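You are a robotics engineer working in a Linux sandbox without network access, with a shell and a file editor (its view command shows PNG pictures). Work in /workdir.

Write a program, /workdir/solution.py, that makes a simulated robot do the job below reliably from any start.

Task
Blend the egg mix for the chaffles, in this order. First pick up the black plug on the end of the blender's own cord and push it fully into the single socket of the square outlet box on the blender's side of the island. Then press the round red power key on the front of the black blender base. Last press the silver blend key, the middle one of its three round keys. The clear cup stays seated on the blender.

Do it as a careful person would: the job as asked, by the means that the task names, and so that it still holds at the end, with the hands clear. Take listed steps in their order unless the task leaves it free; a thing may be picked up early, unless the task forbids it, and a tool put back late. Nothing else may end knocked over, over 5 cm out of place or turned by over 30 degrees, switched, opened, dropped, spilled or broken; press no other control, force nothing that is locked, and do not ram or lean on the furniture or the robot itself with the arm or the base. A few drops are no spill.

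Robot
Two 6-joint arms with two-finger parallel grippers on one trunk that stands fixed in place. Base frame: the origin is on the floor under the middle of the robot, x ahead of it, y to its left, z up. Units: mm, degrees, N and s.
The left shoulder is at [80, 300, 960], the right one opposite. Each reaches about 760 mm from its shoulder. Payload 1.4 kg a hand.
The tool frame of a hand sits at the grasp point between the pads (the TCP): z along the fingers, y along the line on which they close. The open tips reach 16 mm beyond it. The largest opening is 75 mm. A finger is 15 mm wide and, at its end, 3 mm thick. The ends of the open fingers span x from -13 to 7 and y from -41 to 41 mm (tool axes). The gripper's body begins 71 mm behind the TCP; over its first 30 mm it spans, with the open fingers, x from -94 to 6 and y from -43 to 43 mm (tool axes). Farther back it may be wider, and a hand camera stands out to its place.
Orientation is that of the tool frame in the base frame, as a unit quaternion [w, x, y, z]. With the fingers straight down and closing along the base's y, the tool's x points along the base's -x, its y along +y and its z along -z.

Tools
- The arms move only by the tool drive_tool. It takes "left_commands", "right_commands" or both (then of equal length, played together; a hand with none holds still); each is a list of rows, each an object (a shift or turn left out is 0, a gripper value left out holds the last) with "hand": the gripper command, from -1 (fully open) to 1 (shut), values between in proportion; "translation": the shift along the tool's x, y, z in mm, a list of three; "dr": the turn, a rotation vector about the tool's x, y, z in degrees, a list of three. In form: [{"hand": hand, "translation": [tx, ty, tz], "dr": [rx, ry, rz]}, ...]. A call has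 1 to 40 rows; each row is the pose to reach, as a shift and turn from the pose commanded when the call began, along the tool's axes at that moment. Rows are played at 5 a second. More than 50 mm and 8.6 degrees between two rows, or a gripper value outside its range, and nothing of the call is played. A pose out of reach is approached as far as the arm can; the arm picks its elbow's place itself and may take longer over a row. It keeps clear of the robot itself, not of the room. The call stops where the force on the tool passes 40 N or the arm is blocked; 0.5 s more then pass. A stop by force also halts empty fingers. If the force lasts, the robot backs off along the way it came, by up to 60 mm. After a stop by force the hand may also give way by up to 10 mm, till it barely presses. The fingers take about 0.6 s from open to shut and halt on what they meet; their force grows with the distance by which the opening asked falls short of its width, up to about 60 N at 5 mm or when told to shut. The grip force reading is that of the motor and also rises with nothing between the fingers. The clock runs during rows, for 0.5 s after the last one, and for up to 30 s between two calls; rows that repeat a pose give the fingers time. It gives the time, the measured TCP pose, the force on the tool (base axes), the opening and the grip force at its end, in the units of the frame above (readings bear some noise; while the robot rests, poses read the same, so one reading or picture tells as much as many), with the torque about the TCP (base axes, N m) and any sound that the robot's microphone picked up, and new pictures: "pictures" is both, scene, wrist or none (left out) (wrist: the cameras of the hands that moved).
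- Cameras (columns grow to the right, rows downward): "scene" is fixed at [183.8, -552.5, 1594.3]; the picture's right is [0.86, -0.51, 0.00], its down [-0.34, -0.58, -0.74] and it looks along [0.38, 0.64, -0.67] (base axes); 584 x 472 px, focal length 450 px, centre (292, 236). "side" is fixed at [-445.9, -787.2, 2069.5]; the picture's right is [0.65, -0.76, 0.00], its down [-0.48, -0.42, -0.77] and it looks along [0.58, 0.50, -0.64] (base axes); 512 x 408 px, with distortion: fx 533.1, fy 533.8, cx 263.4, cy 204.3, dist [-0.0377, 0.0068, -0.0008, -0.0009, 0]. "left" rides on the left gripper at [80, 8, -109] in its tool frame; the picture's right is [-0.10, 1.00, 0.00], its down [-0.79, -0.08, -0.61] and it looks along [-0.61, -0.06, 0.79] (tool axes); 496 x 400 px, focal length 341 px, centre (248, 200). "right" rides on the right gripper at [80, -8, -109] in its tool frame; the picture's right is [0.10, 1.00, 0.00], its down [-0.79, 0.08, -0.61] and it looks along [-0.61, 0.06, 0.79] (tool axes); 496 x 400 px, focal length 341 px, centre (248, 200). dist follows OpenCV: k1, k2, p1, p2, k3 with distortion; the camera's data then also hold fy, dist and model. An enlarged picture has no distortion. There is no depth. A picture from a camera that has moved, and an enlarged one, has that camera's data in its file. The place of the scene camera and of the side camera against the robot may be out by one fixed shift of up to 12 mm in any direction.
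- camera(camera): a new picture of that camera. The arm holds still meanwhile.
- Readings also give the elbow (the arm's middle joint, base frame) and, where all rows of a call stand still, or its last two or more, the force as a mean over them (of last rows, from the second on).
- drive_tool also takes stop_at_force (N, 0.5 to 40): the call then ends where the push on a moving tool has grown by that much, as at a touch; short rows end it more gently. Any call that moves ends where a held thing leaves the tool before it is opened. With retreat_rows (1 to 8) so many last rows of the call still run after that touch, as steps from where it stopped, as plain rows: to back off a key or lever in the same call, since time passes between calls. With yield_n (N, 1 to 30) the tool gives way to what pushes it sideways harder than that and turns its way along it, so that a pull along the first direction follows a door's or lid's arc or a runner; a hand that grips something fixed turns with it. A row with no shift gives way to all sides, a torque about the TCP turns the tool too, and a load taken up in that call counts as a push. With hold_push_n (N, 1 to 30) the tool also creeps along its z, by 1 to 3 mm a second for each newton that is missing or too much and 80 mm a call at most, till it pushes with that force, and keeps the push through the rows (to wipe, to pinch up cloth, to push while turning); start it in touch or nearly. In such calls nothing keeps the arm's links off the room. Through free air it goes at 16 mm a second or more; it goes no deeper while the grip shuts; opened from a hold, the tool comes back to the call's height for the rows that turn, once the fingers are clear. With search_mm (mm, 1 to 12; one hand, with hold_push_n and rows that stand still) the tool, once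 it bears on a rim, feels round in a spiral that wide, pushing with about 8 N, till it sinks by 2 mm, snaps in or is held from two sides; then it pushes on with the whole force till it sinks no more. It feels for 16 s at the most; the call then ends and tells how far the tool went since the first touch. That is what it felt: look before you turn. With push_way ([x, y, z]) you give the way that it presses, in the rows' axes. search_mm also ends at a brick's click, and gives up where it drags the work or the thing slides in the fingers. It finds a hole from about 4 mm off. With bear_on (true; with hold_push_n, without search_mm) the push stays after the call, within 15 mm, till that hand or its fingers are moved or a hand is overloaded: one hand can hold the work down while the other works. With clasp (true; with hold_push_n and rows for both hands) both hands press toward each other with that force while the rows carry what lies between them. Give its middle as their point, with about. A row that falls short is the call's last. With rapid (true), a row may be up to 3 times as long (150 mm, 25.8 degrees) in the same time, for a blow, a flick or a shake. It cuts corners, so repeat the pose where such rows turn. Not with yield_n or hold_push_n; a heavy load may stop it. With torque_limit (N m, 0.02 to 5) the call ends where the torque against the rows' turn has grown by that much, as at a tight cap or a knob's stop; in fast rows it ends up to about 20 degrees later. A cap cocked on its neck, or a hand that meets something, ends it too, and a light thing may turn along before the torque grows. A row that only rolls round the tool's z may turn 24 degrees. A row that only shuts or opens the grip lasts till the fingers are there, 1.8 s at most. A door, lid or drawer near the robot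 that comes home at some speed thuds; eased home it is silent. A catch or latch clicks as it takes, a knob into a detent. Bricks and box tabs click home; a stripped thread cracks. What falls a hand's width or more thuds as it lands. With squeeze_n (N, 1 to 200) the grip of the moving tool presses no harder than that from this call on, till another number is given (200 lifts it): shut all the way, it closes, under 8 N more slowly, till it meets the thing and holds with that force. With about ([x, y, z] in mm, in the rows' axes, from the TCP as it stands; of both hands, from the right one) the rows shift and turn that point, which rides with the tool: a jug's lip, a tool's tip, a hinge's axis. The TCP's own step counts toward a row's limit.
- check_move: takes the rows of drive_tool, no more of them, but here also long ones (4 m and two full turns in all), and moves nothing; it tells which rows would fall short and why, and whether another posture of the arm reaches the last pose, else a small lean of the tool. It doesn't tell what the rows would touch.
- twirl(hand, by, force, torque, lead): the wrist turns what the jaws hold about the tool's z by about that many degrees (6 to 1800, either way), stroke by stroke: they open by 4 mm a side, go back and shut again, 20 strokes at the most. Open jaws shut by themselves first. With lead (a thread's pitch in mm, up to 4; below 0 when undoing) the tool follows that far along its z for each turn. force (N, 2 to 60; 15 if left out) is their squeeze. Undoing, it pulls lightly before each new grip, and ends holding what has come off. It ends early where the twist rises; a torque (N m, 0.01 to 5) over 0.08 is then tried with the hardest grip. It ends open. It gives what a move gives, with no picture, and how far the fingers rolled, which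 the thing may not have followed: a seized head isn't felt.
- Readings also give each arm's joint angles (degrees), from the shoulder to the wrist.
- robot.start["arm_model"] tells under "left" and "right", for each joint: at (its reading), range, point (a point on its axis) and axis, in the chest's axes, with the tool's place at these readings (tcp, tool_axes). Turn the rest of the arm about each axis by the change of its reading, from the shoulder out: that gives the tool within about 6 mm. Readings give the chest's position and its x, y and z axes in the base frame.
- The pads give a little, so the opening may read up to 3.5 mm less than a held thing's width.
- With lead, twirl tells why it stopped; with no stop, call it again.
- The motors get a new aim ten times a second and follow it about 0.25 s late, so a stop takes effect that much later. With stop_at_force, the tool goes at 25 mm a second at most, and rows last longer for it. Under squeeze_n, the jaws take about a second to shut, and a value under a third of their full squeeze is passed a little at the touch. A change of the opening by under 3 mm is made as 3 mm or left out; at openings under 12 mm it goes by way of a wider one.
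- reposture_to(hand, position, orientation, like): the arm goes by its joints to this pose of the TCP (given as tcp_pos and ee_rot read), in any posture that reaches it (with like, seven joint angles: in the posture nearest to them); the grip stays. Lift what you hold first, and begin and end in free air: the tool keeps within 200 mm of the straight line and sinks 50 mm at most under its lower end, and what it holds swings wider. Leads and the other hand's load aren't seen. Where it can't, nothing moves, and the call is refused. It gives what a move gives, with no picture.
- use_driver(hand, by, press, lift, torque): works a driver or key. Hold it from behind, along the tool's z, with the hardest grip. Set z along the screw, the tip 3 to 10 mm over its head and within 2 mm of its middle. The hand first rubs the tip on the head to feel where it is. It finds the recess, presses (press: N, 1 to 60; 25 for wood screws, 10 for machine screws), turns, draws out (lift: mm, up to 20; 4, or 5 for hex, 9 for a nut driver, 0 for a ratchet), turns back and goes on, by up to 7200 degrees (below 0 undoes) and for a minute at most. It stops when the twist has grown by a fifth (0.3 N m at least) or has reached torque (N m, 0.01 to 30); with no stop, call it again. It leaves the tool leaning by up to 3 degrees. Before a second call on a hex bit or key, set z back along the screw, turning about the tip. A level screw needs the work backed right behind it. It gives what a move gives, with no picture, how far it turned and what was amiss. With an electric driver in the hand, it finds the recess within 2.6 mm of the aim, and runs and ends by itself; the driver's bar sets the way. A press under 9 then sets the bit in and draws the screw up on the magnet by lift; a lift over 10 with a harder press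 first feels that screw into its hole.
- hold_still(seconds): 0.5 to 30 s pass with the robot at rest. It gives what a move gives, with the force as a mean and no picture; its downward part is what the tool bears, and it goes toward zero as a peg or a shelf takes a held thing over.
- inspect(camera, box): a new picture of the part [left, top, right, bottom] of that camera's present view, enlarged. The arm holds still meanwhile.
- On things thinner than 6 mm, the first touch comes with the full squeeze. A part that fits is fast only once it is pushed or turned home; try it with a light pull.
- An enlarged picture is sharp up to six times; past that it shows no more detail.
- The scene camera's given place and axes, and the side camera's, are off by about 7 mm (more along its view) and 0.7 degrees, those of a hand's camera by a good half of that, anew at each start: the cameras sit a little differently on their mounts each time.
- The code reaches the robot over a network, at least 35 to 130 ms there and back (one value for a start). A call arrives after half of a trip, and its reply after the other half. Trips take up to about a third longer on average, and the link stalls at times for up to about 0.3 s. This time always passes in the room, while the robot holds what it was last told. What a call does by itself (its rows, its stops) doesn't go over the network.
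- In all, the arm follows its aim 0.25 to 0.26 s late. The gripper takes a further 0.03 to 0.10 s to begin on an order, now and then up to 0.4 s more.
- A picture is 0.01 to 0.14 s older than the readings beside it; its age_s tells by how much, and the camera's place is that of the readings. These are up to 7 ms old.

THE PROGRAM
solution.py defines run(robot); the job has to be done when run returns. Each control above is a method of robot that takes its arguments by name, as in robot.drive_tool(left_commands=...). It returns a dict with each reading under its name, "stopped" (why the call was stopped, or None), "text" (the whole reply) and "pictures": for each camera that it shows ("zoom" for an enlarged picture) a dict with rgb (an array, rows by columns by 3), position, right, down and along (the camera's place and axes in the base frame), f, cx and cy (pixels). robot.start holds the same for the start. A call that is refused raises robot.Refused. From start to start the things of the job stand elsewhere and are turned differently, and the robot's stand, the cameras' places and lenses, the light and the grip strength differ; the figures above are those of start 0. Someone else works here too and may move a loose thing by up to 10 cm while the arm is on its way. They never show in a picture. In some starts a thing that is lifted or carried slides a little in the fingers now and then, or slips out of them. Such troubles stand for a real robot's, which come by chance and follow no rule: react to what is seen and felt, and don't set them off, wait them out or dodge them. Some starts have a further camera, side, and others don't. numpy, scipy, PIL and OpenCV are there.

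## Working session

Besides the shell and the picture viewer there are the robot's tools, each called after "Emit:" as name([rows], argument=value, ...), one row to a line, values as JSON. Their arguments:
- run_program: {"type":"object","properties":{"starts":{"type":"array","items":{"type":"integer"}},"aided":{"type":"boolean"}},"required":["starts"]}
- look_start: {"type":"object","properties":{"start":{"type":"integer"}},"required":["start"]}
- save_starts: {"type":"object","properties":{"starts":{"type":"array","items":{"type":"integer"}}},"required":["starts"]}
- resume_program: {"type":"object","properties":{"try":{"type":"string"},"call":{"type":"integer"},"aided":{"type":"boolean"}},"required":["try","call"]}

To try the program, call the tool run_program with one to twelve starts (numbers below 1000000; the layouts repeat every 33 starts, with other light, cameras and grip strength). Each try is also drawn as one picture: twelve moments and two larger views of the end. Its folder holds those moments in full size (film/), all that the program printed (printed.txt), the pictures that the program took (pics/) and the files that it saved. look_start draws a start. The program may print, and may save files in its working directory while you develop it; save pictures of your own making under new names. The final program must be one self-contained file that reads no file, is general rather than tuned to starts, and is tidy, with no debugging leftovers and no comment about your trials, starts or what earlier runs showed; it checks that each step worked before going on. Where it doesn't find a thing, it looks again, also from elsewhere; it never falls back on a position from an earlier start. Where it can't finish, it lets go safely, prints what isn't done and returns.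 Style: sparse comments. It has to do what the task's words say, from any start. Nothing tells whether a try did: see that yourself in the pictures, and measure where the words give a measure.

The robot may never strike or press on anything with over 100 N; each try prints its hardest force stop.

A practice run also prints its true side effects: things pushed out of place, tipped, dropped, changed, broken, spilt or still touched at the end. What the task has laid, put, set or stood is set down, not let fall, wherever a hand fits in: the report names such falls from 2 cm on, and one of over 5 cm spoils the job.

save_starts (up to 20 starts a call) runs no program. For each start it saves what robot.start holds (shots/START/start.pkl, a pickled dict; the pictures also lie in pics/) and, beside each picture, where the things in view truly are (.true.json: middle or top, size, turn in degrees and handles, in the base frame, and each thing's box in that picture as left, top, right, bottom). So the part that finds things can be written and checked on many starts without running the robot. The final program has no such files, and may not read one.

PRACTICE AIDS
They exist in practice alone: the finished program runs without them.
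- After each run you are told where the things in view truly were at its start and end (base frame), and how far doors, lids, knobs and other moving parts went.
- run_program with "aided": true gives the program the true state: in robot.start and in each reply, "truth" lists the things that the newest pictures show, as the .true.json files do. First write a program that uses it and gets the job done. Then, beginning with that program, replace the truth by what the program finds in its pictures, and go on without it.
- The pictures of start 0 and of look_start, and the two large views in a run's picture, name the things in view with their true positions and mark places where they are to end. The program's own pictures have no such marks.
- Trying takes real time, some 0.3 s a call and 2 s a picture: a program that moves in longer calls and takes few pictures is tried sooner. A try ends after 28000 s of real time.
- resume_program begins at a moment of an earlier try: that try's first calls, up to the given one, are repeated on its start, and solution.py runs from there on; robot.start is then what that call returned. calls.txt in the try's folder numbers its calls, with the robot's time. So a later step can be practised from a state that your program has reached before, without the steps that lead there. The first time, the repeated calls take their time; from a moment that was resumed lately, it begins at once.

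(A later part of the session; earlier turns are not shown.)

View /workdir/view/a.png

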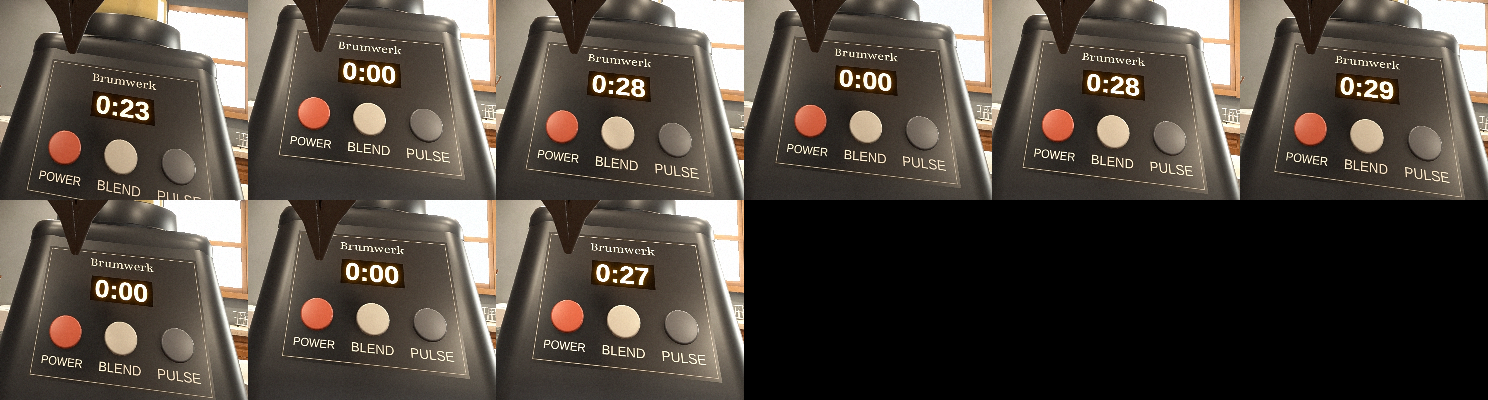

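```bash
cd /workdir; ls; wc -l src/*.py dev/*.py; cat src/a_geom.py src/b_shape.py
```

```text
dev
pics
runs
shots
solution.py
src
src_bak_014
start0
view
   81 src/a_geom.py
  122 src/b_shape.py
  268 src/c_view.py
   74 src/cc_things.py
  172 src/d_arm.py
   88 src/e_find.py
  122 src/ee_plan.py
  318 src/f_job.py
   62 dev/core.py
   13 dev/data.py
    3 dev/devsol.py
   16 dev/e1.py
   23 dev/e2.py
   26 dev/exp.py
   12 dev/fake.py
   12 dev/findplug.py
   30 dev/fingfit.py
   15 dev/grid.py
   20 dev/keyrect.py
   46 dev/kin.py
   35 dev/lib.py
   15 dev/mont.py
   23 dev/plugfit.py
   26 dev/prep.py
   31 dev/prep2.py
   18 dev/rec.py
   37 dev/sockfit.py
   20 dev/stiff.py
   11 dev/summ.py
    6 dev/t1.py
   24 dev/tune.py
 1769 total
"""Plug the blender in, then press its power key and its blend key."""
import functools
import itertools

import cv2
import numpy as np
from numpy.lib.stride_tricks import sliding_window_view
from numpy.linalg import inv, norm
from scipy.spatial import ConvexHull
from scipy.spatial.transform import Rotation

X, Y, Z = np.eye(3)


# ---------------------------------------------------------------- geometry

def unit(v):
    return v / (norm(v, axis=-1, keepdims=True) + 1e-12)


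def rot(degrees):
    degrees = np.array(degrees, float)
    return Rotation.from_rotvec(degrees.reshape(-1, 3), degrees=True).as_matrix().reshape(degrees.shape + (3,))


def turn_of(R):
    return Rotation.from_matrix(R[..., :3, :3].reshape(-1, 3, 3)).as_rotvec(degrees=True).reshape(R.shape[:-2] + (3,))


def pose(at=(0, 0, 0), R=np.eye(3)):
    T = np.zeros(np.broadcast_shapes(np.shape(at)[:-1], R.shape[:-2]) + (4, 4))
    T[..., :3, :3], T[..., :3, 3], T[..., 3, 3] = R, at, 1
    return T


def apply(T, points):
    """One pose on many points, or many poses on one point."""
    return np.asarray(points, float) @ T[..., :3, :3].swapaxes(-1, -2) + T[..., :3, 3]


def placed(R, point, at):
    """The pose with axes R whose own point lies at a place."""
    return pose(at - R @ point, R)


def nudged(T, shift=(0, 0, 0), turn=(0, 0, 0)):
    return pose(T[..., :3, 3] + shift, rot(turn) @ T[..., :3, :3])


def backed(T, back, up=0):
    return nudged(T, Z * up - T[..., :3, 2] * back)


def offset(A, B):
    """Shift (mm) and turn (degrees) that take pose A to pose B, in base axes."""
    return np.concatenate([(B - A)[..., :3, 3], turn_of(B @ inv(A))], -1)


def gap(A, B):
    d = offset(A, B)
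    return norm(d[:3]), norm(d[3:])


def heading(v):
    return np.degrees(np.arctan2(v[..., 1], v[..., 0]))


def level(azimuth):
    return rot(Z * azimuth) @ X


def pointing(azimuth, tilt, roll=0):
    """Hand axes with the fingers raised by tilt from straight down, toward azimuth."""
    turn = np.multiply.outer
    return rot(turn(azimuth, Z)) @ rot(turn(tilt, -Y)) @ np.diag([-1.0, 1.0, -1.0]) @ rot(turn(roll, Z))


def combinations(*values):
    return np.array(list(itertools.product(*values)), float).T


# ------------------------------------------------------------------ shapes

def ring(z, a, b, r, at=(0, 0), steps=5):
    """A rounded rectangle with half sides a and b at height z."""
    r = min(r, a, b)
    angle = np.linspace(0, np.pi / 2, steps)
    quarter = np.c_[a - r + r * np.cos(angle), b - r + r * np.sin(angle)]
    xy = np.vstack([quarter * s for s in ((1, 1), (-1, 1), (-1, -1), (1, -1))]) + at
    return np.c_[xy, np.full(len(xy), z)]


def loft(*sections, **options):
    return np.vstack([ring(*s, **options) for s in sections])


def loop(points):
    points = np.asarray(points, float)
    return np.stack([points, np.roll(points, -1, 0)], 1)


def oblong(x, y, a, b):
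    return loop([(x - a, y - b, 0), (x + a, y - b, 0), (x + a, y + b, 0), (x - a, y + b, 0)])


def circle(x, y, r, z=0):
    angle = np.arange(32) * np.pi / 16
    return loop(np.c_[x + r * np.cos(angle), y + r * np.sin(angle), np.full(32, z)])


def spread(segments, step):
    """Evenly spaced points on a list of segments, with their directions."""
    along = segments[:, 1] - segments[:, 0]
    length = norm(along, axis=1)
    ends = np.cumsum(length)
    s = np.arange(step / 2, ends[-1], step)
    i = np.searchsorted(ends, s)
    tangent = along[i] / length[i, None]
    return segments[i, 1] - tangent * (ends[i] - s)[:, None], tangent, i


class Shape:
    """A union of convex pieces, with marks: (segments, the way their face looks).

    A light shape is brighter than what lies round it and than its marks. Its outline below floor is left out.
    """

    def __init__(self, pieces, marks=(), step=1.5, contrast=0.001, light=False, floor=-np.inf):
        hulls = [ConvexHull(p) for p in pieces]
        self.pieces = [h.points[h.vertices] for h in hulls]
        planes = [np.unique(h.equations.round(5), axis=0) for h in hulls]
        self.planes = np.vstack(planes)
        self.first = np.cumsum([0] + [len(p) for p in planes[:-1]])
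        self.marks = [(spread(m, step)[:2], face) for m, face in marks]
        self.step, self.contrast, self.light, self.floor = step, contrast, light, floor
        corners = np.vstack(self.pieces)
        self.middle = (corners.min(0) + corners.max(0)) / 2
        self.radius = norm(corners - self.middle, axis=1).max()
        self.corners = corners
        self.sketches = {}

    def skin(self):
        """Points on the surface, for tests of clearance."""
        edges = np.vstack([piece[ConvexHull(piece).simplices[:, :2]] for piece in self.pieces])
        return np.vstack([self.corners, spread(edges, 25)[0]])

    def depth(self, eye, points):
        """How far before each point its ray from the eye enters the shape (-inf: a miss)."""
        rays = points - eye
        reach = norm(rays, axis=1)
        slope = (rays / reach[:, None]) @ self.planes[:, :3].T
        t = -(self.planes[:, :3] @ eye + self.planes[:, 3]) / np.where(slope == 0, 1e-12, slope)
        enter = np.maximum.reduceat(np.where(slope < 0, t, 0), self.first, axis=1)
        leave = np.minimum.reduceat(np.where(slope >= 0, t, np.inf), self.first, axis=1)
        return reach - np.where(enter < leave, enter, np.inf).min(1)

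    def distance(self, points):
        """A lower bound on each point's distance from the shape; below 0 inside it."""
        d = points @ self.planes[:, :3].T + self.planes[:, 3]
        return np.maximum.reduceat(d, self.first, axis=1).min(1)

    def outline(self, eye):
        """Points of the visible edges, as seen from eye, with their outward normals."""
        ahead = unit(self.middle - eye)
        right = unit(np.cross(ahead, np.eye(3)[np.argmin(abs(ahead))]))
        axes = np.stack([right, np.cross(ahead, right), ahead], 1)
        reach = norm(self.middle - eye)
        segments = []
        for piece in self.pieces:
            seen = (piece - eye) @ axes
            flat = (seen[:, :2] / seen[:, 2:] * reach).astype(np.float32)
            segments.append(loop(piece[cv2.convexHull(flat, returnPoints=False)[:, 0]]))
        points, tangent, _ = spread(np.vstack(segments), self.step)
        across = np.cross(tangent, unit(points - eye))
        normals = unit(across)
        keep = (self.depth(eye, points + 0.3 * normals) < -2) & (points[:, 2] > self.floor)
        keep &= np.random.default_rng(0).random(len(points)) < norm(across, axis=1)
        found = [(points[keep], normals[keep])]
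        for (points, tangent), face in self.marks:
            rays = unit(points - eye)
            keep = (rays @ face < -0.15) & (self.depth(eye, points) < 2)
            found.append((points[keep], unit(np.cross(tangent, rays))[keep]))
        return [np.vstack(part) for part in zip(*found)]

    def sketch(self, toward, edges=64, fills=16):
        """A fixed number of outline points and inner points for a way of looking."""
        key = tuple(np.round(toward * 9).astype(int))
        if key not in self.sketches:
            ahead = unit(np.array(key, float))
            eye = self.middle - ahead * 8 * self.radius
            points, normals = self.outline(eye)
            pick = np.linspace(0, len(points) - 1, edges).astype(int)
            inner = points - normals * self.radius * 0.12
            deep = np.ones(len(inner), bool)
            for side in (np.cross(normals, ahead), -np.cross(normals, ahead), -normals):
                deep &= np.isfinite(self.depth(eye, inner + side * self.radius * 0.1))
            inner = np.vstack([inner[deep], self.middle])
            inner = inner[np.linspace(0, len(inner) - 1, fills).astype(int)]
            self.sketches[key] = points[pick], normals[pick], inner
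        return self.sketches[key]
```

```bash
cd /workdir; cat src/c_view.py src/cc_things.py
```

```text
# ---------------------------------------------------------------- pictures

K1, K2, K3, K4 = 1.5, 2.0, 0.5, 2.0


def frame_of(picture):
    axes = np.stack([picture[k] for k in ('right', 'down', 'along')], 1)
    return pose(picture['position'], Rotation.from_matrix(axes).as_matrix())


class View:
    """A picture and its camera. hiders: (shape, pose) pairs that stand in the way."""

    def __init__(self, picture, frame=None, hiders=()):
        self.rgb = picture['rgb']
        self.size = np.array(self.rgb.shape[1::-1])
        self.f = float(picture['f'])
        self.centre = np.array([picture['cx'], picture['cy']]) - 0.5
        self.frame = frame_of(picture) if frame is None else frame
        self.hiders = list(hiders)
        self.tone = cv2.GaussianBlur(np.sqrt(self.rgb / np.float32(255) + 0.01), (0, 0), 0.6)
        fine = self.tone - cv2.GaussianBlur(self.tone, (0, 0), 2)
        self.rough = np.sqrt(sum((cv2.Sobel(fine, -1, *d) / 8) ** 2 for d in ((1, 0), (0, 1))).mean(2))
        # The level of noise and texture that an edge has to stand out from.
        self.grain = cv2.medianBlur(np.clip(self.rough * 8000, 4, 255).astype(np.uint8), 31) / np.float32(8000)
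        r, _, b = np.moveaxis(cv2.blur(self.tone, (5, 5)), 2, 0)
        smooth = 1 / (1 + (cv2.blur(self.rough, (5, 5)) / (K4 * np.percentile(self.grain, 10))) ** 2)
        self.plain = smooth - np.clip((r - b) / (r + b) * 10 - 1.5, 0, 1)
        self.maps = {}

    @property
    def eye(self):
        return self.frame[:3, 3]

    def shift(self, T):
        self.frame = T @ self.frame
        self.hiders = [(shape, T @ place) for shape, place in self.hiders]

    def project(self, points):
        seen = apply(inv(self.frame), points)
        return seen[..., :2] / np.maximum(seen[..., 2:], 1) * self.f + self.centre

    def ray(self, pixel):
        flat = (np.asarray(pixel, float) - self.centre) / self.f
        return unit(np.concatenate([flat, np.ones_like(flat[..., :1])], -1) @ self.frame[:3, :3].T)

    def on_level(self, pixel, z):
        ray = self.ray(pixel)
        return self.eye + ray * (z - self.eye[2]) / np.minimum(ray[..., 2:], -1e-3)

    def shows(self, points, margin=4):
        pixels = self.project(points)
        seen = ((pixels > margin) & (pixels < self.size - margin)).all(1)
        for shape, place in self.hiders:
            back = inv(place)
            seen &= shape.depth(apply(back, self.eye), apply(back, points)) < 0
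        return seen

    def profiles(self, pixels, normals, reach, shape):
        """Strength (0 to 1) of a sharp edge at each pixel's distance along the normals."""
        across = np.arange(-reach - 5, reach + 6)[None, None, :, None]
        along = np.arange(-3, 4)[None, :, None, None]
        n = normals[:, None, None]
        grid = (pixels[:, None, None] + across * n + along * n[..., ::-1] * [1, -1]).astype(np.float32)
        grid = grid.reshape(len(pixels), -1, 2)
        line = cv2.remap(self.tone, grid, None, cv2.INTER_LINEAR, borderMode=cv2.BORDER_REPLICATE)
        line = line.reshape(len(pixels), 7, -1, 3).mean(1)
        slope = (line[:, 2:] - line[:, :-2]) / 2
        sharp = slope[:, 4:-4] - (slope[:, 1:-7] + slope[:, 7:-1]) / 2
        sharp = np.where(sharp * slope[:, 4:-4] > 0, np.minimum(abs(sharp), abs(slope[:, 4:-4])), 0)
        power = (sharp ** 2).mean(2)
        if shape.light:
            power *= slope[:, 4:-4].sum(2) < 0
        around = cv2.dilate(power, np.ones((1, 5), np.uint8))
        u, v = pixels.round().astype(int).T
        return power / (around + (K1 * self.grain[v, u, None]) ** 2 + shape.contrast ** 2)

    def evidence(self, cell, contrast):
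        """Coarse maps of edges, one for each of 8 directions, and a last one of smooth grey."""
        if (cell, contrast) not in self.maps:
            size = tuple(int(n) for n in self.size // cell)
            pool = np.ones((2 * cell + 1,) * 2, np.uint8)
            floor = (K2 * self.grain) ** 2 + contrast ** 2
            v, u = np.mgrid[-8:9, -8:9].astype(np.float32)
            maps = []
            for angle in np.arange(8) * np.pi / 8:
                n, t = u * np.cos(angle) + v * np.sin(angle), v * np.cos(angle) - u * np.sin(angle)
                narrow, wide = (n * np.exp(-0.5 * ((n / s) ** 2 + (t / 2.5) ** 2)) for s in (0.7, 2.2))
                kernel = narrow / (narrow * n).sum() - wide / (wide * n).sum()
                power = (cv2.filter2D(self.tone, -1, kernel.astype(np.float32)) ** 2).mean(2)
                maps.append(cv2.dilate(power / (power + floor), pool))
            usual = cv2.blur(np.mean(maps, 0), (9 * cell,) * 2)
            maps = [m - K3 * usual for m in maps]
            maps.append(self.plain)
            maps = [m[cell // 2::cell, cell // 2::cell][:size[1], :size[0]] for m in maps]
            self.maps[cell, contrast] = np.clip(np.array(maps) * 100, -100, 100).astype(np.int8)
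        return self.maps[cell, contrast]


def edge_terms(view, shape, T, reach):
    """Edge profiles along the shape's outline, and how a change of pose moves each point."""
    points, normals = shape.outline(apply(inv(T), view.eye))
    points, normals = apply(T, points), normals @ T[:3, :3].T
    seen = view.shows(points)
    share = seen.mean()
    points, normals = points[seen], normals[seen]
    if len(points) < 12:
        return None
    pixels = view.project(points)
    tangent = view.project(points + 0.1 * np.cross(normals, unit(points - view.eye))) - pixels
    flat = unit(tangent[:, ::-1] * [1, -1])
    scale = ((view.project(points + 0.1 * normals) - pixels) * flat).sum(1) * 10
    flat, scale = flat * np.sign(scale)[:, None], abs(scale)
    lever = np.cross(points - T[:3, 3], normals) * np.pi / 180
    return view.profiles(pixels, flat, reach, shape), np.c_[normals, lever] * scale[:, None], share


def support(view, shape, T):
    """Mean edge strength on the visible outline, and the share of it that is visible."""
    terms = edge_terms(view, shape, T, 1)
    return (0.0, 0.0) if terms is None else (terms[0].max(1).mean(), terms[2])


def fit(views, shape, T, trust=(20, 10), slack=None, start=None, blur=(2, 1.2, 0.7, 0.4, 0.2)):
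    """Fit a shape's pose to the edges in several views.

    trust: how far (mm, degrees) the pose may lie from T; slack: the same for what each
    view sees, from the common pose. Returns the common pose and each view's own.
    """
    def weight(sigma):
        sigma = np.asarray(sigma, float)
        return np.diag(1 / (np.repeat(sigma, 3) if len(sigma) == 2 else sigma) ** 2)

    prior, count = T, len(views)
    own = [S.copy() for S in start or [T] * count]
    slack = [weight(s) for s in slack or [(0.02, 0.02)] * count]
    for width in blur:
        terms = []
        for view, S in zip(views, own):
            sigma = max(0.8, width * view.f / norm(S[:3, 3] - view.eye))
            reach = int(2.5 * sigma + 2)
            terms.append((edge_terms(view, shape, S, reach), sigma, np.arange(-reach, reach + 1)))
        step = np.zeros((count + 1, 6))
        for _ in range(5):
            A, b = np.zeros((count + 1, 6, count + 1, 6)), np.zeros((count + 1, 6))
            A[0, :, 0] += weight(trust)
            b[0] += weight(trust) @ offset(T, prior)
            for i, (found, sigma, s) in enumerate(terms, 1):
                W, apart = slack[i - 1], offset(T, own[i - 1])
                A[0, :, 0] += W
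                A[i, :, i] += W
                A[0, :, i] -= W
                A[i, :, 0] -= W
                b[0] += W @ apart
                b[i] -= W @ apart
                if found is not None:
                    strength, J, _ = found
                    near = strength ** 2 * np.exp(-0.5 * ((s - (J @ step[i])[:, None]) / sigma) ** 2)
                    mass = near.sum(1) + 1e-9
                    w = mass / (mass + 0.25) / (sigma ** 2 + 1)
                    A[i, :, i] += J.T @ (J * w[:, None])
                    b[i] += J.T @ (w * (near @ s) / mass)
            step = np.linalg.solve(A.reshape(b.size, -1), b.ravel()).reshape(-1, 6)
        T, *own = [nudged(S, d[:3], d[3:]) for S, d in zip([T] + own, step)]
    return T, own


def scan(view, shape, poses, span, grain=1.0):
    """Slide each pose across the picture by up to span mm; gives scores and the best places."""
    poses = np.array(poses)
    middles = poses[:, :3, :3] @ shape.middle + poses[:, :3, 3]
    scale = view.f / np.median((middles - view.eye) @ view.frame[:3, 2])
    cell = max(1, round(grain * scale))
    half = int(np.ceil(span * scale / cell))
    side = 2 * half + 1
    maps = np.pad(view.evidence(cell, shape.contrast), ((0, 0), (side, side), (side, side)))
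    windows = sliding_window_view(maps, (side, side), axis=(1, 2))
    towards = np.einsum('nji,nj->ni', poses[:, :3, :3], unit(middles - view.eye))
    edge, normal, fill = (np.array(part) @ poses[:, :3, :3].transpose(0, 2, 1)
                          for part in zip(*map(shape.sketch, towards)))
    points = np.concatenate([edge, fill], 1) + poses[:, None, :3, 3]
    pixels = view.project(points)
    count = edge.shape[1]
    tangent = np.cross(normal, unit(points[:, :count] - view.eye))
    du, dv = np.moveaxis(view.project(points[:, :count] + tangent) - pixels[:, :count], 2, 0)
    kind = np.full(points.shape[:2], 8)
    kind[:, :count] = np.round(np.arctan2(du, -dv) * 8 / np.pi).astype(int) % 8
    corner = np.clip((pixels + 0.5) // cell + side - half, 0, np.array(windows.shape[2:0:-1]) - 1).astype(int)
    scores, places = [], []
    for i in range(0, len(poses), 50):
        total = windows[kind[i:i + 50], corner[i:i + 50, :, 1], corner[i:i + 50, :, 0]]
        total = total.sum(1, dtype=np.int16).reshape(len(total), -1)
        scores.append(total.max(1) / (100 * kind.shape[1]))
        places.append(total.argmax(1))
    slide = (np.stack(np.divmod(np.concatenate(places), side)[::-1], 1) - half) * cell
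    reach = norm(middles - view.eye, axis=1, keepdims=True)
    poses[:, :3, 3] += view.eye + view.ray(view.project(middles) + slide) * reach - middles
    return np.concatenate(scores), poses


def quality(view, shape, T):
    """Edge support, marked down where much of the outline is out of sight."""
    strength, share = support(view, shape, T)
    return strength * min(1, 0.4 + share)


def locate(view, shape, poses, span, trust=(10, 4), tries=6, grain=1.0):
    """The best fit near any of the poses, as (quality, pose)."""
    scores, places = scan(view, shape, poses, span, grain)
    found = [(0.0, poses[0])]
    for i in np.argsort(-scores)[:tries]:
        T = fit([view], shape, places[i], trust)[0]
        if gap(places[i], T)[1] < 3 * trust[1]:
            found.append((quality(view, shape, T), T))
    return max(found, key=lambda f: f[0])


def around(view, T, depths=(0,), turns=()):
    """A pose, moved along the line of sight and turned about each axis."""
    ray = unit(T[:3, 3] - view.eye)
    turns = [np.zeros(3)] + [axis * t for t in turns for axis in (X, Y, Z, -X, -Y, -Z)]
    return [nudged(T, ray * d, turn) for d in depths for turn in turns]


def blobs(strength, levels, smallest):
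    """Outlines of the patches above each level."""
    for threshold in levels:
        mask = cv2.morphologyEx((strength > threshold).astype(np.uint8), cv2.MORPH_OPEN, np.ones((3, 3)))
        for contour in cv2.findContours(mask, cv2.RETR_EXTERNAL, cv2.CHAIN_APPROX_NONE)[0]:
            if cv2.contourArea(contour) > smallest:
                yield contour[:, 0].astype(np.float32)


def distinct(ranked, apart, count):
    """The best of (score, pose) pairs that lie apart from one another."""
    kept = []
    for score, T in sorted(ranked, key=lambda r: -r[0]):
        if all(norm(T[:3, 3] - K[:3, 3]) > apart for _, K in kept):
            kept.append((score, T))
            if len(kept) == count:
                break
    return kept


def white_squares(view):
    """Poses of what may be the socket's plate."""
    found = []
    for contour in blobs(view.rgb.min(2), range(60, 250, 15), 150):
        flat = view.on_level(contour, WORKTOP + PLATE_HEIGHT)[:, :2].astype(np.float32)
        middle, (a, b), angle = cv2.minAreaRect(flat)
        filled = cv2.contourArea(flat) / (a * b + 1)
        if 62 < min(a, b) and max(a, b) < 135 and filled > 0.7:
            score = filled - abs(np.log(a / 90)) - abs(np.log(b / 90))
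            found.append((score, pose([*middle, WORKTOP + PLATE_HEIGHT], rot(Z * angle))))
    return [T for _, T in distinct(found, 40, 3)]


def red_discs(view):
    """Places of what may be the power key."""
    r, g, b = np.moveaxis(cv2.blur(view.rgb.astype(np.float32), (3, 3)), 2, 0)
    found = []
    for contour in blobs((r - 1.8 * g + 0.8 * b) / (r + 30), (0.14, 0.18, 0.22, 0.27, 0.33), 40):
        middle, (a, b), _ = cv2.fitEllipse(contour)
        filled = cv2.contourArea(contour) / (np.pi / 4 * a * b + 1)
        place = view.eye + view.ray(middle) * view.f * 21 / (max(a, b) + 1)
        if 0.9 < filled < 1.1 and min(a, b) > 0.5 * max(a, b) and abs(place[2] - WORKTOP - KEY_HEIGHT) < 70:
            found.append((min(a, b) / max(a, b) - 5 * abs(1 - filled), pose(place)))
    return [T[:3, 3] for _, T in distinct(found, 60, 3)]
# ------------------------------------------------------------------ things

def plug_shape():
    """Origin: the middle of the face that bears the pins. z: toward the cord. x: from pin to pin."""
    pieces = [loft((0, 15, 9, 4.4), (1, 16, 10, 5.4), (7.6, 16, 10, 5.4), (13.7, 13.5, 9.9, 4.9)),
              loft((13.7, 13.5, 9.9, 4.9), (27.9, 14, 10.2, 5.4), (36, 6.6, 7, 5)),
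              loft((36, 6, 6, 6), (48, 3.9, 3.9, 3.9))]
    for side in (-1, 1):
        pieces.append(loft((0, 2.4, 2.4, 2.4), (-17, 2.4, 2.4, 2.4), (-19, 1.2, 1.2, 1.2), at=(9.5 * side, 0), steps=4))
        pieces.append(loft((0, 0.75, 3.2, 0), (-12, 0.75, 3.2, 0), at=(6.35 * side, 0), steps=1))
    return Shape(pieces, step=1.0)


def socket_shape():
    """Origin: the middle of the plate's top. x: from slot to slot. y: toward the earth hole."""
    arc = np.linspace(0, np.pi / 2, 5)
    top = [(5 * np.sin(t) - 5, 38 + 5 * np.cos(t), 38 + 5 * np.cos(t), 0.7 + 5 * np.cos(t)) for t in arc]
    marks = [oblong(6.35, 0, 1.15, 4.45), oblong(-6.35, 0, 1.15, 3.45), circle(0, 11.9, 2.5),
             circle(0, 0, 17.8), circle(0, 0, 17.3)[:, ::-1]]
    for y in (-30, 30):
        marks += [circle(0, y, 3), oblong(0, y, 2.8, 0.4)]
    return Shape([loft((-45, 43, 43, 5.7), *top, steps=4)], [(np.vstack(marks), Z)], 1.2, 0.004, light=True, floor=-7)


def panel_shape():
    """Origin: the face of the middle key. x: to the right. z: out of the panel."""
    keys = [loft((-4, 10.7, 10.7, 10.7), (0, 10.7, 10.7, 10.7), at=(x, 0), steps=7) for x in (-36, 0, 36)]
    marks = [oblong(0, 33.3, 21.8, 9.3), oblong(0, 18.3, 54.4, 45.4), oblong(0, 18.3, 53.6, 44.6)]
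    return Shape(keys, [(np.vstack(marks) - Z * 4, Z)], 1.5, 0.004)


def finger_shape(width, margin=0):
    """Both fingers in the tool frame."""
    sections = [(16, -3.5, 5.3, 2), (-12.5, -25.9, 6, 7.5), (-53, -49, 7, 24), (-72, -55, 7, 28)]
    pieces = []
    for side in (-1, 1):
        rings = [[(x, side * (width / 2 + y), z + margin) for x, thick in ((back - margin, 2), (front + margin, t))
                  for y in (-margin, thick + margin)] for z, back, front, t in sections]
        pieces += [np.vstack(rings[:2]), np.vstack(rings[1:])]
    return Shape(pieces, step=1.0, contrast=0.003, floor=-40)


@functools.lru_cache
def hand_shape(width):
    """Fingers, palm, wrist and camera in the tool frame."""
    wrist = loft((-90, 34, 34, 34), (-210, 38, 38, 38), at=(-44, 0), steps=3)
    camera = apply(pose([84, 0, -116], rot(Y * -37.6)), loft((-14, 14, 21, 0), (14, 14, 21, 0), steps=1))
    bar = loft((-122, 48, 13, 0), (-108, 48, 13, 0), at=(36, 0), steps=1)
    palm = loft((-52, 49, width / 2 + 24, 0), (-100, 49, 50, 0), at=(-43, 0), steps=1)
    return Shape(finger_shape(width).pieces + [palm, wrist, camera, bar])


def resting_poses():
    """The plug on its pins, leaning, on a flat side and on a narrow side, at every turn, over the origin."""
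    poses = []
    for lean in (X * 0, X * 23, X * 45, X * 68, X * 90, Y * 93):
        for turn in range(0, 360 if lean.any() else 180, 15):
            R = rot(Z * turn) @ rot(lean)
            middle = R @ PLUG.middle
            poses.append(pose([-middle[0], -middle[1], -(PLUG.corners @ R[2]).min()], R))
    return np.array(poses)


PLUG, SOCKET, PANEL = plug_shape(), socket_shape(), panel_shape()
PALM = Shape([loft((-62, 52, 50, 5), (-150, 52, 50, 5), at=(-43, 0))])
BLENDER = Shape([loft((0, 93, 114, 20), (212, 76, 80, 20)), loft((212, 55, 55, 55), (380, 55, 55, 55), at=(0, 20))])
WORKTOP = 914
PLATE_HEIGHT, KEY_HEIGHT = 45, 103        # above the worktop
PANEL_SLOPE = rot(X * 66.4)
BASE_BEHIND_KEYS = 94
PIN_TIPS, WAIST = -19 * Z, 19 * Z         # in the plug's frame
PAD, FINGERTIP = np.array([-1, 0, 9.0]), np.array([1, 0, 16.0])
```

```bash
cd /workdir; cat src/d_arm.py src/e_find.py
```

```text
# -------------------------------------------------------------------- arms

JOINTS = [0, 1, 3, 4, 5, 6]
STIFFNESS = np.array([80, 80, 80, 10, 10, 10.0])     # N m per radian
JOINT_MARGINS = [[0, 0], [0, 0], [14, 0], [4, -4], [4, -4], [0, 0]]
OPEN, SHUT = -1.0, 1.0


class Failed(Exception):
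    """The job cannot go on."""


class Missed(Failed):
    """The plug is not where or as it should be; another go may help."""


def between(A, B, step, turn):
    d = offset(A, B)
    count = max(1, int(np.ceil(max(norm(d[:3]) / step, norm(d[3:]) / turn))))
    return [nudged(A, d[:3] * i / count, d[3:] * i / count) for i in range(1, count + 1)]


def opening(width):
    return 1 - width / 37.5


class Arm:
    """One arm and its camera. pose is the reading, corrected by what the camera has seen."""

    def __init__(self, robot, side):
        self.robot, self.side = robot, side
        model, chest = robot.start['arm_model'][side], np.array(robot.start['chest position'])
        self.rest, self.range, self.points, self.axes = (
            np.array(model[k], float)[JOINTS] for k in ('at', 'range', 'point', 'axis'))
        self.points, self.axes = self.points + chest, unit(self.axes)
        self.home = pose(model['tcp'] + chest, Rotation.from_matrix(np.transpose(model['tool_axes'])).as_matrix())
        self.bias = np.eye(4)
        self.held = None            # the plug's pose in this hand
        self.read(robot.start)
        self.aim = self.reading
        picture = robot.start['pictures'][side]
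        self.size = np.array(picture['rgb'].shape[1::-1])
        self.f = picture['f']
        self.mount = self.given_mount = inv(self.reading) @ frame_of(picture)
        self.calibrated = self.calibrate(View(picture))

    @property
    def pose(self):
        return self.reading @ self.bias

    def read(self, reply):
        w, *xyz = reply[self.side + '_ee_rot']
        self.reading = pose(reply[self.side + '_tcp_pos'], Rotation.from_quat([*xyz, w]).as_matrix())
        self.joints = np.array(reply[self.side + '_joint angles'])[JOINTS]
        self.width = reply[self.side + '_grip_width']

    def calibrate(self, view):
        """Find how the camera sits on its mount from the fingers that it shows."""
        fingers = finger_shape(self.width)
        score, hand = locate(view, fingers, around(view, self.pose, (-12, -6, 0, 6, 12)), 12, (4, 0.1), 3)
        if score > 0.7:
            self.mount = inv(hand) @ view.frame
        dbg('calib', self.side, score, offset(self.pose, hand))  #DBG
        return score > 0.7

    def correct(self, seen, true, sigma):
        """Correct the reading so that a thing seen at one pose comes to lie at its true one."""
        J = np.eye(6)
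        J[:3, 3:] = np.radians(np.cross(np.eye(3), seen[:3, 3] - self.pose[:3, 3])).T
        usual = np.array([3, 3, 6, 3, 3, 3.0])
        A = np.vstack([J / np.array(sigma)[:, None], np.diag(1 / usual)])
        d = np.linalg.lstsq(A, np.r_[offset(seen, true) / sigma, np.zeros(6)], rcond=None)[0]
        change = nudged(self.pose, d[:3], d[3:]) @ inv(self.pose)
        self.bias = inv(self.reading) @ change @ self.pose
        return change

    def forward(self, joints):
        """The tool's pose and its Jacobian (mm and degrees per degree)."""
        turns = rot((joints - self.rest)[..., None] * self.axes)
        steps = pose(self.points - (turns @ self.points[..., None])[..., 0], turns)
        links = np.stack(list(itertools.accumulate(np.moveaxis(steps, -3, 0), np.matmul)), -3)
        T = links[..., -1, :, :] @ self.home @ self.bias
        points, axes = ((links[..., :3, :3] @ v[..., None])[..., 0] for v in (self.points, self.axes))
        levers = T[..., None, :3, 3] - points - links[..., :3, 3]
        return T, np.concatenate([np.radians(np.cross(axes, levers)), axes], -1).swapaxes(-1, -2)

    def solve(self, goals):
        """Joint angles for one pose or many, and by how many degrees they keep off their limits."""
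        joints, scale = np.broadcast_to(self.rest, np.shape(goals)[:-2] + (6,)), np.repeat([1, 3.5], 3)
        for _ in range(14):
            T, J = self.forward(joints)
            error, J = offset(T, goals) * scale, J * scale[:, None]
            JT = J.swapaxes(-1, -2)
            step = (JT @ np.linalg.solve(J @ JT + 0.01 * np.eye(6), error[..., None]))[..., 0]
            joints = np.clip(joints + step / np.maximum(1, abs(step).max(-1, keepdims=True) / 30), *self.range.T)
        low, high = (self.range + JOINT_MARGINS).T
        return joints, np.where(norm(error, axis=-1) < 0.3, np.minimum(joints - low, high - joints).min(-1), -100)

    def play(self, poses, grip=None, **options):
        """Drive through commanded poses."""
        for first in range(0, len(poses), 40):
            aims = [T @ inv(self.bias) for T in poses[first:first + 40]]
            rows = [dict(translation=T[:3, 3].tolist(), dr=turn_of(T).tolist()) for T in inv(self.aim) @ aims]
            if grip is not None:
                rows[0]['hand'] = grip
            reply = self.robot.drive_tool(**{self.side + '_commands': rows}, **options)
            self.read(reply)
            self.aim = self.reading if reply['stopped'] or gap(self.reading, aims[-1])[0] > 30 else aims[-1]
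            if reply['stopped']:
                dbg('STOP', self.side, reply['stopped'])  #DBG
                break
        return reply

    def move(self, *goals, step=35, turn=7, **options):
        """Go by the poses, making up for the way the hand now lags behind its command."""
        lag, here, poses = offset(self.pose, self.aim @ self.bias), self.pose, []
        for goal in goals:
            ways = [goal]
            if gap(here, goal)[1] > 45:
                # Large turns follow the joints, so that none meets its limit on the way.
                turns = self.forward(np.linspace(*self.solve(np.array([here, goal]))[0], 7))[0][:, :3, :3]
                ways[:0] = pose(np.linspace(here[:3, 3], goal[:3, 3], 7), turns)[1:-1]
            for way in ways:
                poses += between(here, way, step, turn)
                here = way
        return self.play([nudged(T, lag[:3], lag[3:]) for T in poses + [here]], **options)

    def settle(self, goal, within=2.0, **options):
        for _ in range(3):
            self.move(goal, **options)
            if gap(self.pose, goal)[0] < within:
                break

    def grip(self, command, rows=3, **options):
        return self.play([self.aim @ self.bias] * rows, command, **options)

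    def pushing(self, T, force, at):
        """The pose to command so that the soft arm stands at T while the point `at` pushes with force."""
        joints = self.solve(T)[0]
        here, J = self.forward(joints)
        torque = (np.degrees(J[:3]).T @ force + J[3:].T @ np.cross(at - T[:3, 3], force)) / 1000
        return self.forward(joints + np.degrees(torque / STIFFNESS))[0] @ inv(here) @ T

    def hiders(self, margin=1.0):
        return [(finger_shape(self.width, margin), self.pose), (PALM, self.pose)]

    def view(self, picture):
        self.reading = frame_of(picture) @ inv(self.given_mount)
        return View(picture, self.pose @ self.mount, self.hiders())

    def look(self, box=None):
        if box is None:
            return self.view(self.robot.camera(camera=self.side)['pictures'][self.side])
        return self.view(self.robot.inspect(camera=self.side, box=[int(round(n)) for n in box])['pictures']['zoom'])

    def zoom(self, at, size):
        """An enlarged picture about a place, size mm high."""
        x, y, z = apply(inv(self.pose @ self.mount), at)
        z = max(z, 30)
        half = np.clip(size * self.f / z / self.size[1], 1 / 6, 1) * self.size / 2
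        middle = np.clip(np.array([x, y]) * self.f / z + self.size / 2, half, self.size - half)
        return self.look(np.r_[middle - half, middle + half])

    def lookouts(self, at, azimuth, dip, distance):
        """Poses in reach that show a place clear of the fingers, the nearest to the wish first."""
        changes = itertools.product((0, -10, 10, -20, 20), (0, -5, -10, -15), (0, 30, 60, 100, 150))
        for turn, flatter, farther in sorted(changes, key=lambda c: abs(c[0]) / 7 - c[1] / 5 + c[2] / 40):
            eye = at - rot(Z * (azimuth + turn)) @ rot(Y * (dip + flatter)) @ X * (distance + farther)
            R = pointing(azimuth + turn, 66 - dip - flatter)
            T = pose(eye - R @ self.mount[:3, 3], R)
            if self.solve(T)[1] > 3:
                yield T
# ----------------------------------------------------------------- finding

def find_socket(arm):
    """Look for the socket from where the hand stands; its level top also corrects the hand's pose."""
    for guess in white_squares(arm.look()):
        view = arm.zoom(guess[:3, 3], 150)
        turns = [nudged(guess, turn=Z * (quarter + t)) for quarter in range(0, 360, 90) for t in (-5, 0, 5)]
        poses = [P for T in turns for P in around(view, T, (-25, -12, 0, 12, 25))]
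        score, seen = locate(view, SOCKET, poses, 16, tries=8)
        seen = max((fit([view], SOCKET, seen @ pose(R=rot(Z * t)), (3, 2), blur=(0.7, 0.4, 0.2))[0] for t in range(0, 360, 90)),
                   key=lambda T: quality(view, SOCKET, T))
        dbg('socket', score, quality(view, SOCKET, seen), seen[:3, 3], turn_of(seen))  #DBG
        if quality(view, SOCKET, seen) > 0.55:
            return set_level(arm, seen, np.eye(3), PLATE_HEIGHT, 0.5)


def find_panel(arm):
    """Look for the three keys from where the hand stands."""
    for place in red_discs(arm.look()):
        facing = heading(place - (arm.pose @ arm.mount)[:3, 3]) - 90
        view = arm.zoom(place + level(facing) * 30 + Z * 15, 150)
        place = min(red_discs(view), key=lambda p: norm(p - place), default=place)
        turns = [pose(place, rot(Z * (facing + t)) @ PANEL_SLOPE) @ pose(X * 36) for t in range(-60, 61, 10)]
        poses = [P for T in turns for P in around(view, T, range(-30, 31, 10))]
        score, seen = locate(view, PANEL, poses, 12, (15, 5), tries=8)
        dbg('panel', score, seen[:3, 3], turn_of(seen @ pose(R=PANEL_SLOPE.T)))  #DBG
        if score > 0.75:
            return set_level(arm, seen, PANEL_SLOPE, KEY_HEIGHT, 1.5)


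def set_level(arm, seen, slope, height, doubt):
    """Correct the hand's pose by a thing that stands on the worktop, and give that thing's pose."""
    def ideal(T):
        return pose([*T[:2, 3], WORKTOP + height], rot(Z * heading(T[:3, 0])) @ slope)

    return ideal(arm.correct(seen, ideal(seen), [1e3, 1e3, 3, doubt, doubt, 1e3]) @ seen)


def plug_guesses(view, middle, blender):
    """The likeliest resting poses of the plug near a place on the worktop."""
    resting, ranked = resting_poses(), []
    pitch = 36 * view.f / norm(middle - view.eye)
    for pixel in itertools.product(*(np.arange(pitch / 2, n, pitch) for n in view.size)):
        place = view.on_level(pixel, WORKTOP + 25)
        if norm(place - middle) < 260 and BLENDER.distance(apply(inv(blender), [place]))[0] > -15:
            poses = resting.copy()
            poses[:, :3, 3] += place - Z * 25
            ranked += sorted(zip(*scan(view, PLUG, poses, 19)), key=lambda r: -r[0])[:3]
    found = []
    for score, T in sorted(ranked, key=lambda r: -r[0])[:12]:
        T = fit([view], PLUG, T, (15, 8))[0]
        found.append((likeness(view, T), T))
    return found


def likeness(view, T):
    """How well the plug at T explains a picture: sharp edges round a smooth, grey inside."""
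    inner = apply(T, PLUG.sketch(T[:3, :3].T @ unit(apply(T, PLUG.middle) - view.eye))[2])
    inner = inner[view.shows(inner)]
    if len(inner) < 4:
        return 0.0
    u, v = view.project(inner).round().astype(int).T
    return quality(view, PLUG, T) - 0.5 * max(0, 0.6 - view.plain[v, u].mean())


def follow(view, shape, T, span=10, trust=(8, 4), enough=0.75):
    """Fit a shape that is expected near T; gives (quality, pose)."""
    near = fit([view], shape, T, trust)[0]
    found = [(quality(view, shape, near) if gap(T, near)[1] < 3 * trust[1] else 0.0, near)]
    if found[0][0] < enough:
        found.append(locate(view, shape, around(view, T, (-span, 0, span), (trust[1], 2 * trust[1])), span, trust))
    return max(found, key=lambda f: f[0])


def read_display(view, panel):
    """Which parts of the blender's display are lit."""
    x, y = np.meshgrid(np.arange(-20.5, 20.5, 0.33), np.arange(25.3, 41.3, 0.33))
    pixels = view.project(apply(panel, np.stack([x, y, np.full_like(x, -4)], -1))).astype(np.float32)
    shade = cv2.remap(view.rgb, pixels, None, cv2.INTER_LINEAR).mean(2)
    dark, bright = np.percentile(shade, (15, 90))
    return (shade > dark + max(50, 0.6 * (bright - dark))).astype(np.uint8)


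def display_differs(a, b):
    near = np.ones((5, 5), np.uint8)
    return (a > cv2.dilate(b, near)).mean() + (b > cv2.dilate(a, near)).mean() > 0.012
```

```bash
cd /workdir; cat src/ee_plan.py
```

```text
# ---------------------------------------------------------------- planning

BEST_SLANT, SLANTS = 58, (44, 72)     # between fingers and pins, for a hold from which the plug can be seated


def slant(held):
    return np.degrees(np.arctan2(-held[..., 0, 2], -held[..., 2, 2]))


def room_between(a, A, b, B):
    """The clearance of shape a at pose A from shape b at pose B."""
    return min(b.distance(apply(inv(B) @ A, a.skin)).min(), a.distance(apply(inv(A) @ B, b.skin)).min())


def girth(grasp):
    """How wide the plug's body is between the fingers of a hand at this pose in its frame."""
    return 32 if abs(grasp[0, 1]) > 0.7 else 20


def pin_grasps():
    """Poses of a hand, in the plug's frame, with a finger on the outside of each pin."""
    grasps = []
    for half, pitch in itertools.product((0, 180), (0, -25, 25, -50, 50, 75)):
        R = rot(Z * half) @ rot(X * pitch) @ rot(Z * 90)
        fingers = finger_shape(24).skin @ R.T - R @ PAD
        grasps.append(placed(R, PAD, -Z * (3 + fingers[abs(fingers[:, 1]) < 12, 2].max())))
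    return grasps


class Planner:
    """Chooses poses for both hands among the things on the worktop."""

    def __init__(self, left, right):
        self.left, self.right = left, right
        self.socket = self.blender = None

    def clearance(self, T, width=75):
        """The room between a hand at T and the worktop, the blender and the outlet box."""
        points = apply(T, hand_shape(width).skin)
        things = [(shape, place) for shape, place in ((BLENDER, self.blender), (SOCKET, self.socket)) if place is not None]
        return min([points[:, 2].min() - WORKTOP] + [s.distance(apply(inv(P), points)).min() for s, P in things])

    def seats(self, held):
        """The two ways to seat the plug, and for each the reach to spare with the plug held so."""
        seats = self.socket @ pose(R=rot([Z * 0, Z * 180]))
        hands = nudged(seats, Z * 25) @ inv(held)[..., None, :, :]
        fits = (SLANTS[0] < slant(held)) & (slant(held) < SLANTS[1]) & (abs(held[..., 1, 2]) < 0.3)
        return seats, np.where(fits[..., None], self.left.solve(hands)[1], -100)

    def seatable(self, held):
        return self.seats(held)[1].max(-1) > 3

    def grasp(self, plug, near=None):
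        """The left hand's pose, in the frame of a resting plug, to grip it; None if there is none."""
        azimuth, tilt, roll = combinations(range(-90, 61, 4), range(34, 67, 4), (0, -15, 15, -30, 30))
        R = pointing(azimuth, tilt, roll)
        faces = np.vstack([plug[:3, :2].T, -plug[:3, :2].T])
        faces = faces[np.argmax(R[:, :, 1] @ faces.T, 1)]
        skew = np.degrees(np.arccos(np.minimum((faces * R[:, :, 1]).sum(1), 1)))
        R, faces, skew, roll = (part[skew < 36] for part in (R, faces, skew, roll))
        waist = apply(plug, WAIST)
        hands = placed(R, PAD, waist + Z * max(0, WORKTOP + 13 - waist[2]))
        squared = rot(unit(np.cross(faces, R[:, :, 1])) * skew[:, None]) @ plug[:3, :3]
        held = inv(hands) @ placed(squared, WAIST, waist)
        spare = np.minimum(self.left.solve(hands)[1], self.left.solve(backed(hands, 60, 15))[1])
        worth = np.minimum(spare, 20) * 0.5 - 0.4 * skew - 0.15 * abs(roll) + 4 * (abs(faces @ plug[:3, 1]) > 0.7)
        worth += np.where(self.seatable(held), 30 - 0.4 * abs(slant(held) - BEST_SLANT), -0.03 * abs(slant(held) - 30))
        if near is not None:
            worth -= 0.5 * norm(offset(near, hands)[:, 3:], axis=1)
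        best, chosen = -np.inf, None
        for i in np.argsort(-worth):
            if spare[i] > 2 and worth[i] > best:
                room = self.clearance(hands[i], 56)
                if room > 1.5 and worth[i] - max(0, 8 - room) > best:
                    best, chosen = worth[i] - max(0, 8 - room), inv(plug) @ hands[i]
                    info = (heading(R[i, :, 2]), roll[i], skew[i], slant(held[i]), girth(chosen), spare[i], room, best)  #DBG
        if chosen is not None: dbg('  grasp az roll skew slant girth spare room worth', np.array(info))  #DBG
        return chosen

    def hand_over(self, held):
        """A plan to change the left hand's hold while the right one holds the plug by its pins.

        Gives the right hand's grasp, the left one's new grasp, and the plug's pose for giving and for taking.
        """
        azimuth, tilt, roll = combinations(range(10, 101, 15), (55, 70, 85, 100), range(-100, 101, 20))
        places = apply(self.blender, [(-165, -70, 125), (-175, 0, 125), (-210, -60, 135), (-250, -90, 135)])
        rights = placed(pointing(azimuth, tilt, roll), PAD, places[:, None]).reshape(-1, 4, 4)
        worth = np.minimum(self.right.solve(rights)[1], self.right.solve(backed(rights, 70))[1])
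        worth = np.minimum(worth, 25) - np.repeat([0, 0, 4, 12], len(roll))
        rights, worth = rights[worth > 0], worth[worth > 0]
        worth = np.minimum(worth, [self.clearance(T, 48) - 10 for T in rights])
        rights, worth = rights[worth > 0], worth[worth > 0]

        def meeting(pins, grasp):
            widths = 48, girth(grasp) + 22
            room = room_between(hand_shape(widths[0]), pins, hand_shape(widths[1]), grasp)
            plugs = rights @ inv(pins)
            lefts = plugs @ grasp
            easy = (lefts[:, 0, 2] > 0) & (lefts[:, 2, 2] < 0.4)
            if room < 1 or not easy.any():
                return -np.inf, None, grasp
            plugs, lefts = plugs[easy], lefts[easy]
            spare = np.minimum(self.left.solve(lefts)[1], self.left.solve(backed(lefts, 70))[1])
            apart = np.degrees(np.arccos(np.clip(pins[:3, 2] @ grasp[:3, 2], -1, 1)))
            total = np.minimum(worth[easy], spare) + 6 * plugs[:, :3, 2] @ unit([0, 1, 1.0])
            total += min(room, 8) + 0.2 * min(0, apart - 110)
            for i in np.argsort(-total):
                if spare[i] > 3 and self.clearance(lefts[i], widths[1]) > 15:
                    return total[i], plugs[i], grasp
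            return -np.inf, None, grasp

        news = [placed(pointing(quarter, BEST_SLANT), PAD, WAIST) for quarter in range(0, 360, 90)]
        plans = []
        for pins in pin_grasps():
            given, giving, _ = meeting(pins, inv(held))
            if giving is not None:
                taken, taking, grasp = max((meeting(pins, new) for new in news), key=lambda m: m[0])
                if taking is not None:
                    plans.append((given + taken - 0.08 * gap(giving, taking)[1] + 0.3 * pins[2, 3], pins, grasp, giving, taking))
        return max(plans, key=lambda p: p[0])[1:] if plans else None
```

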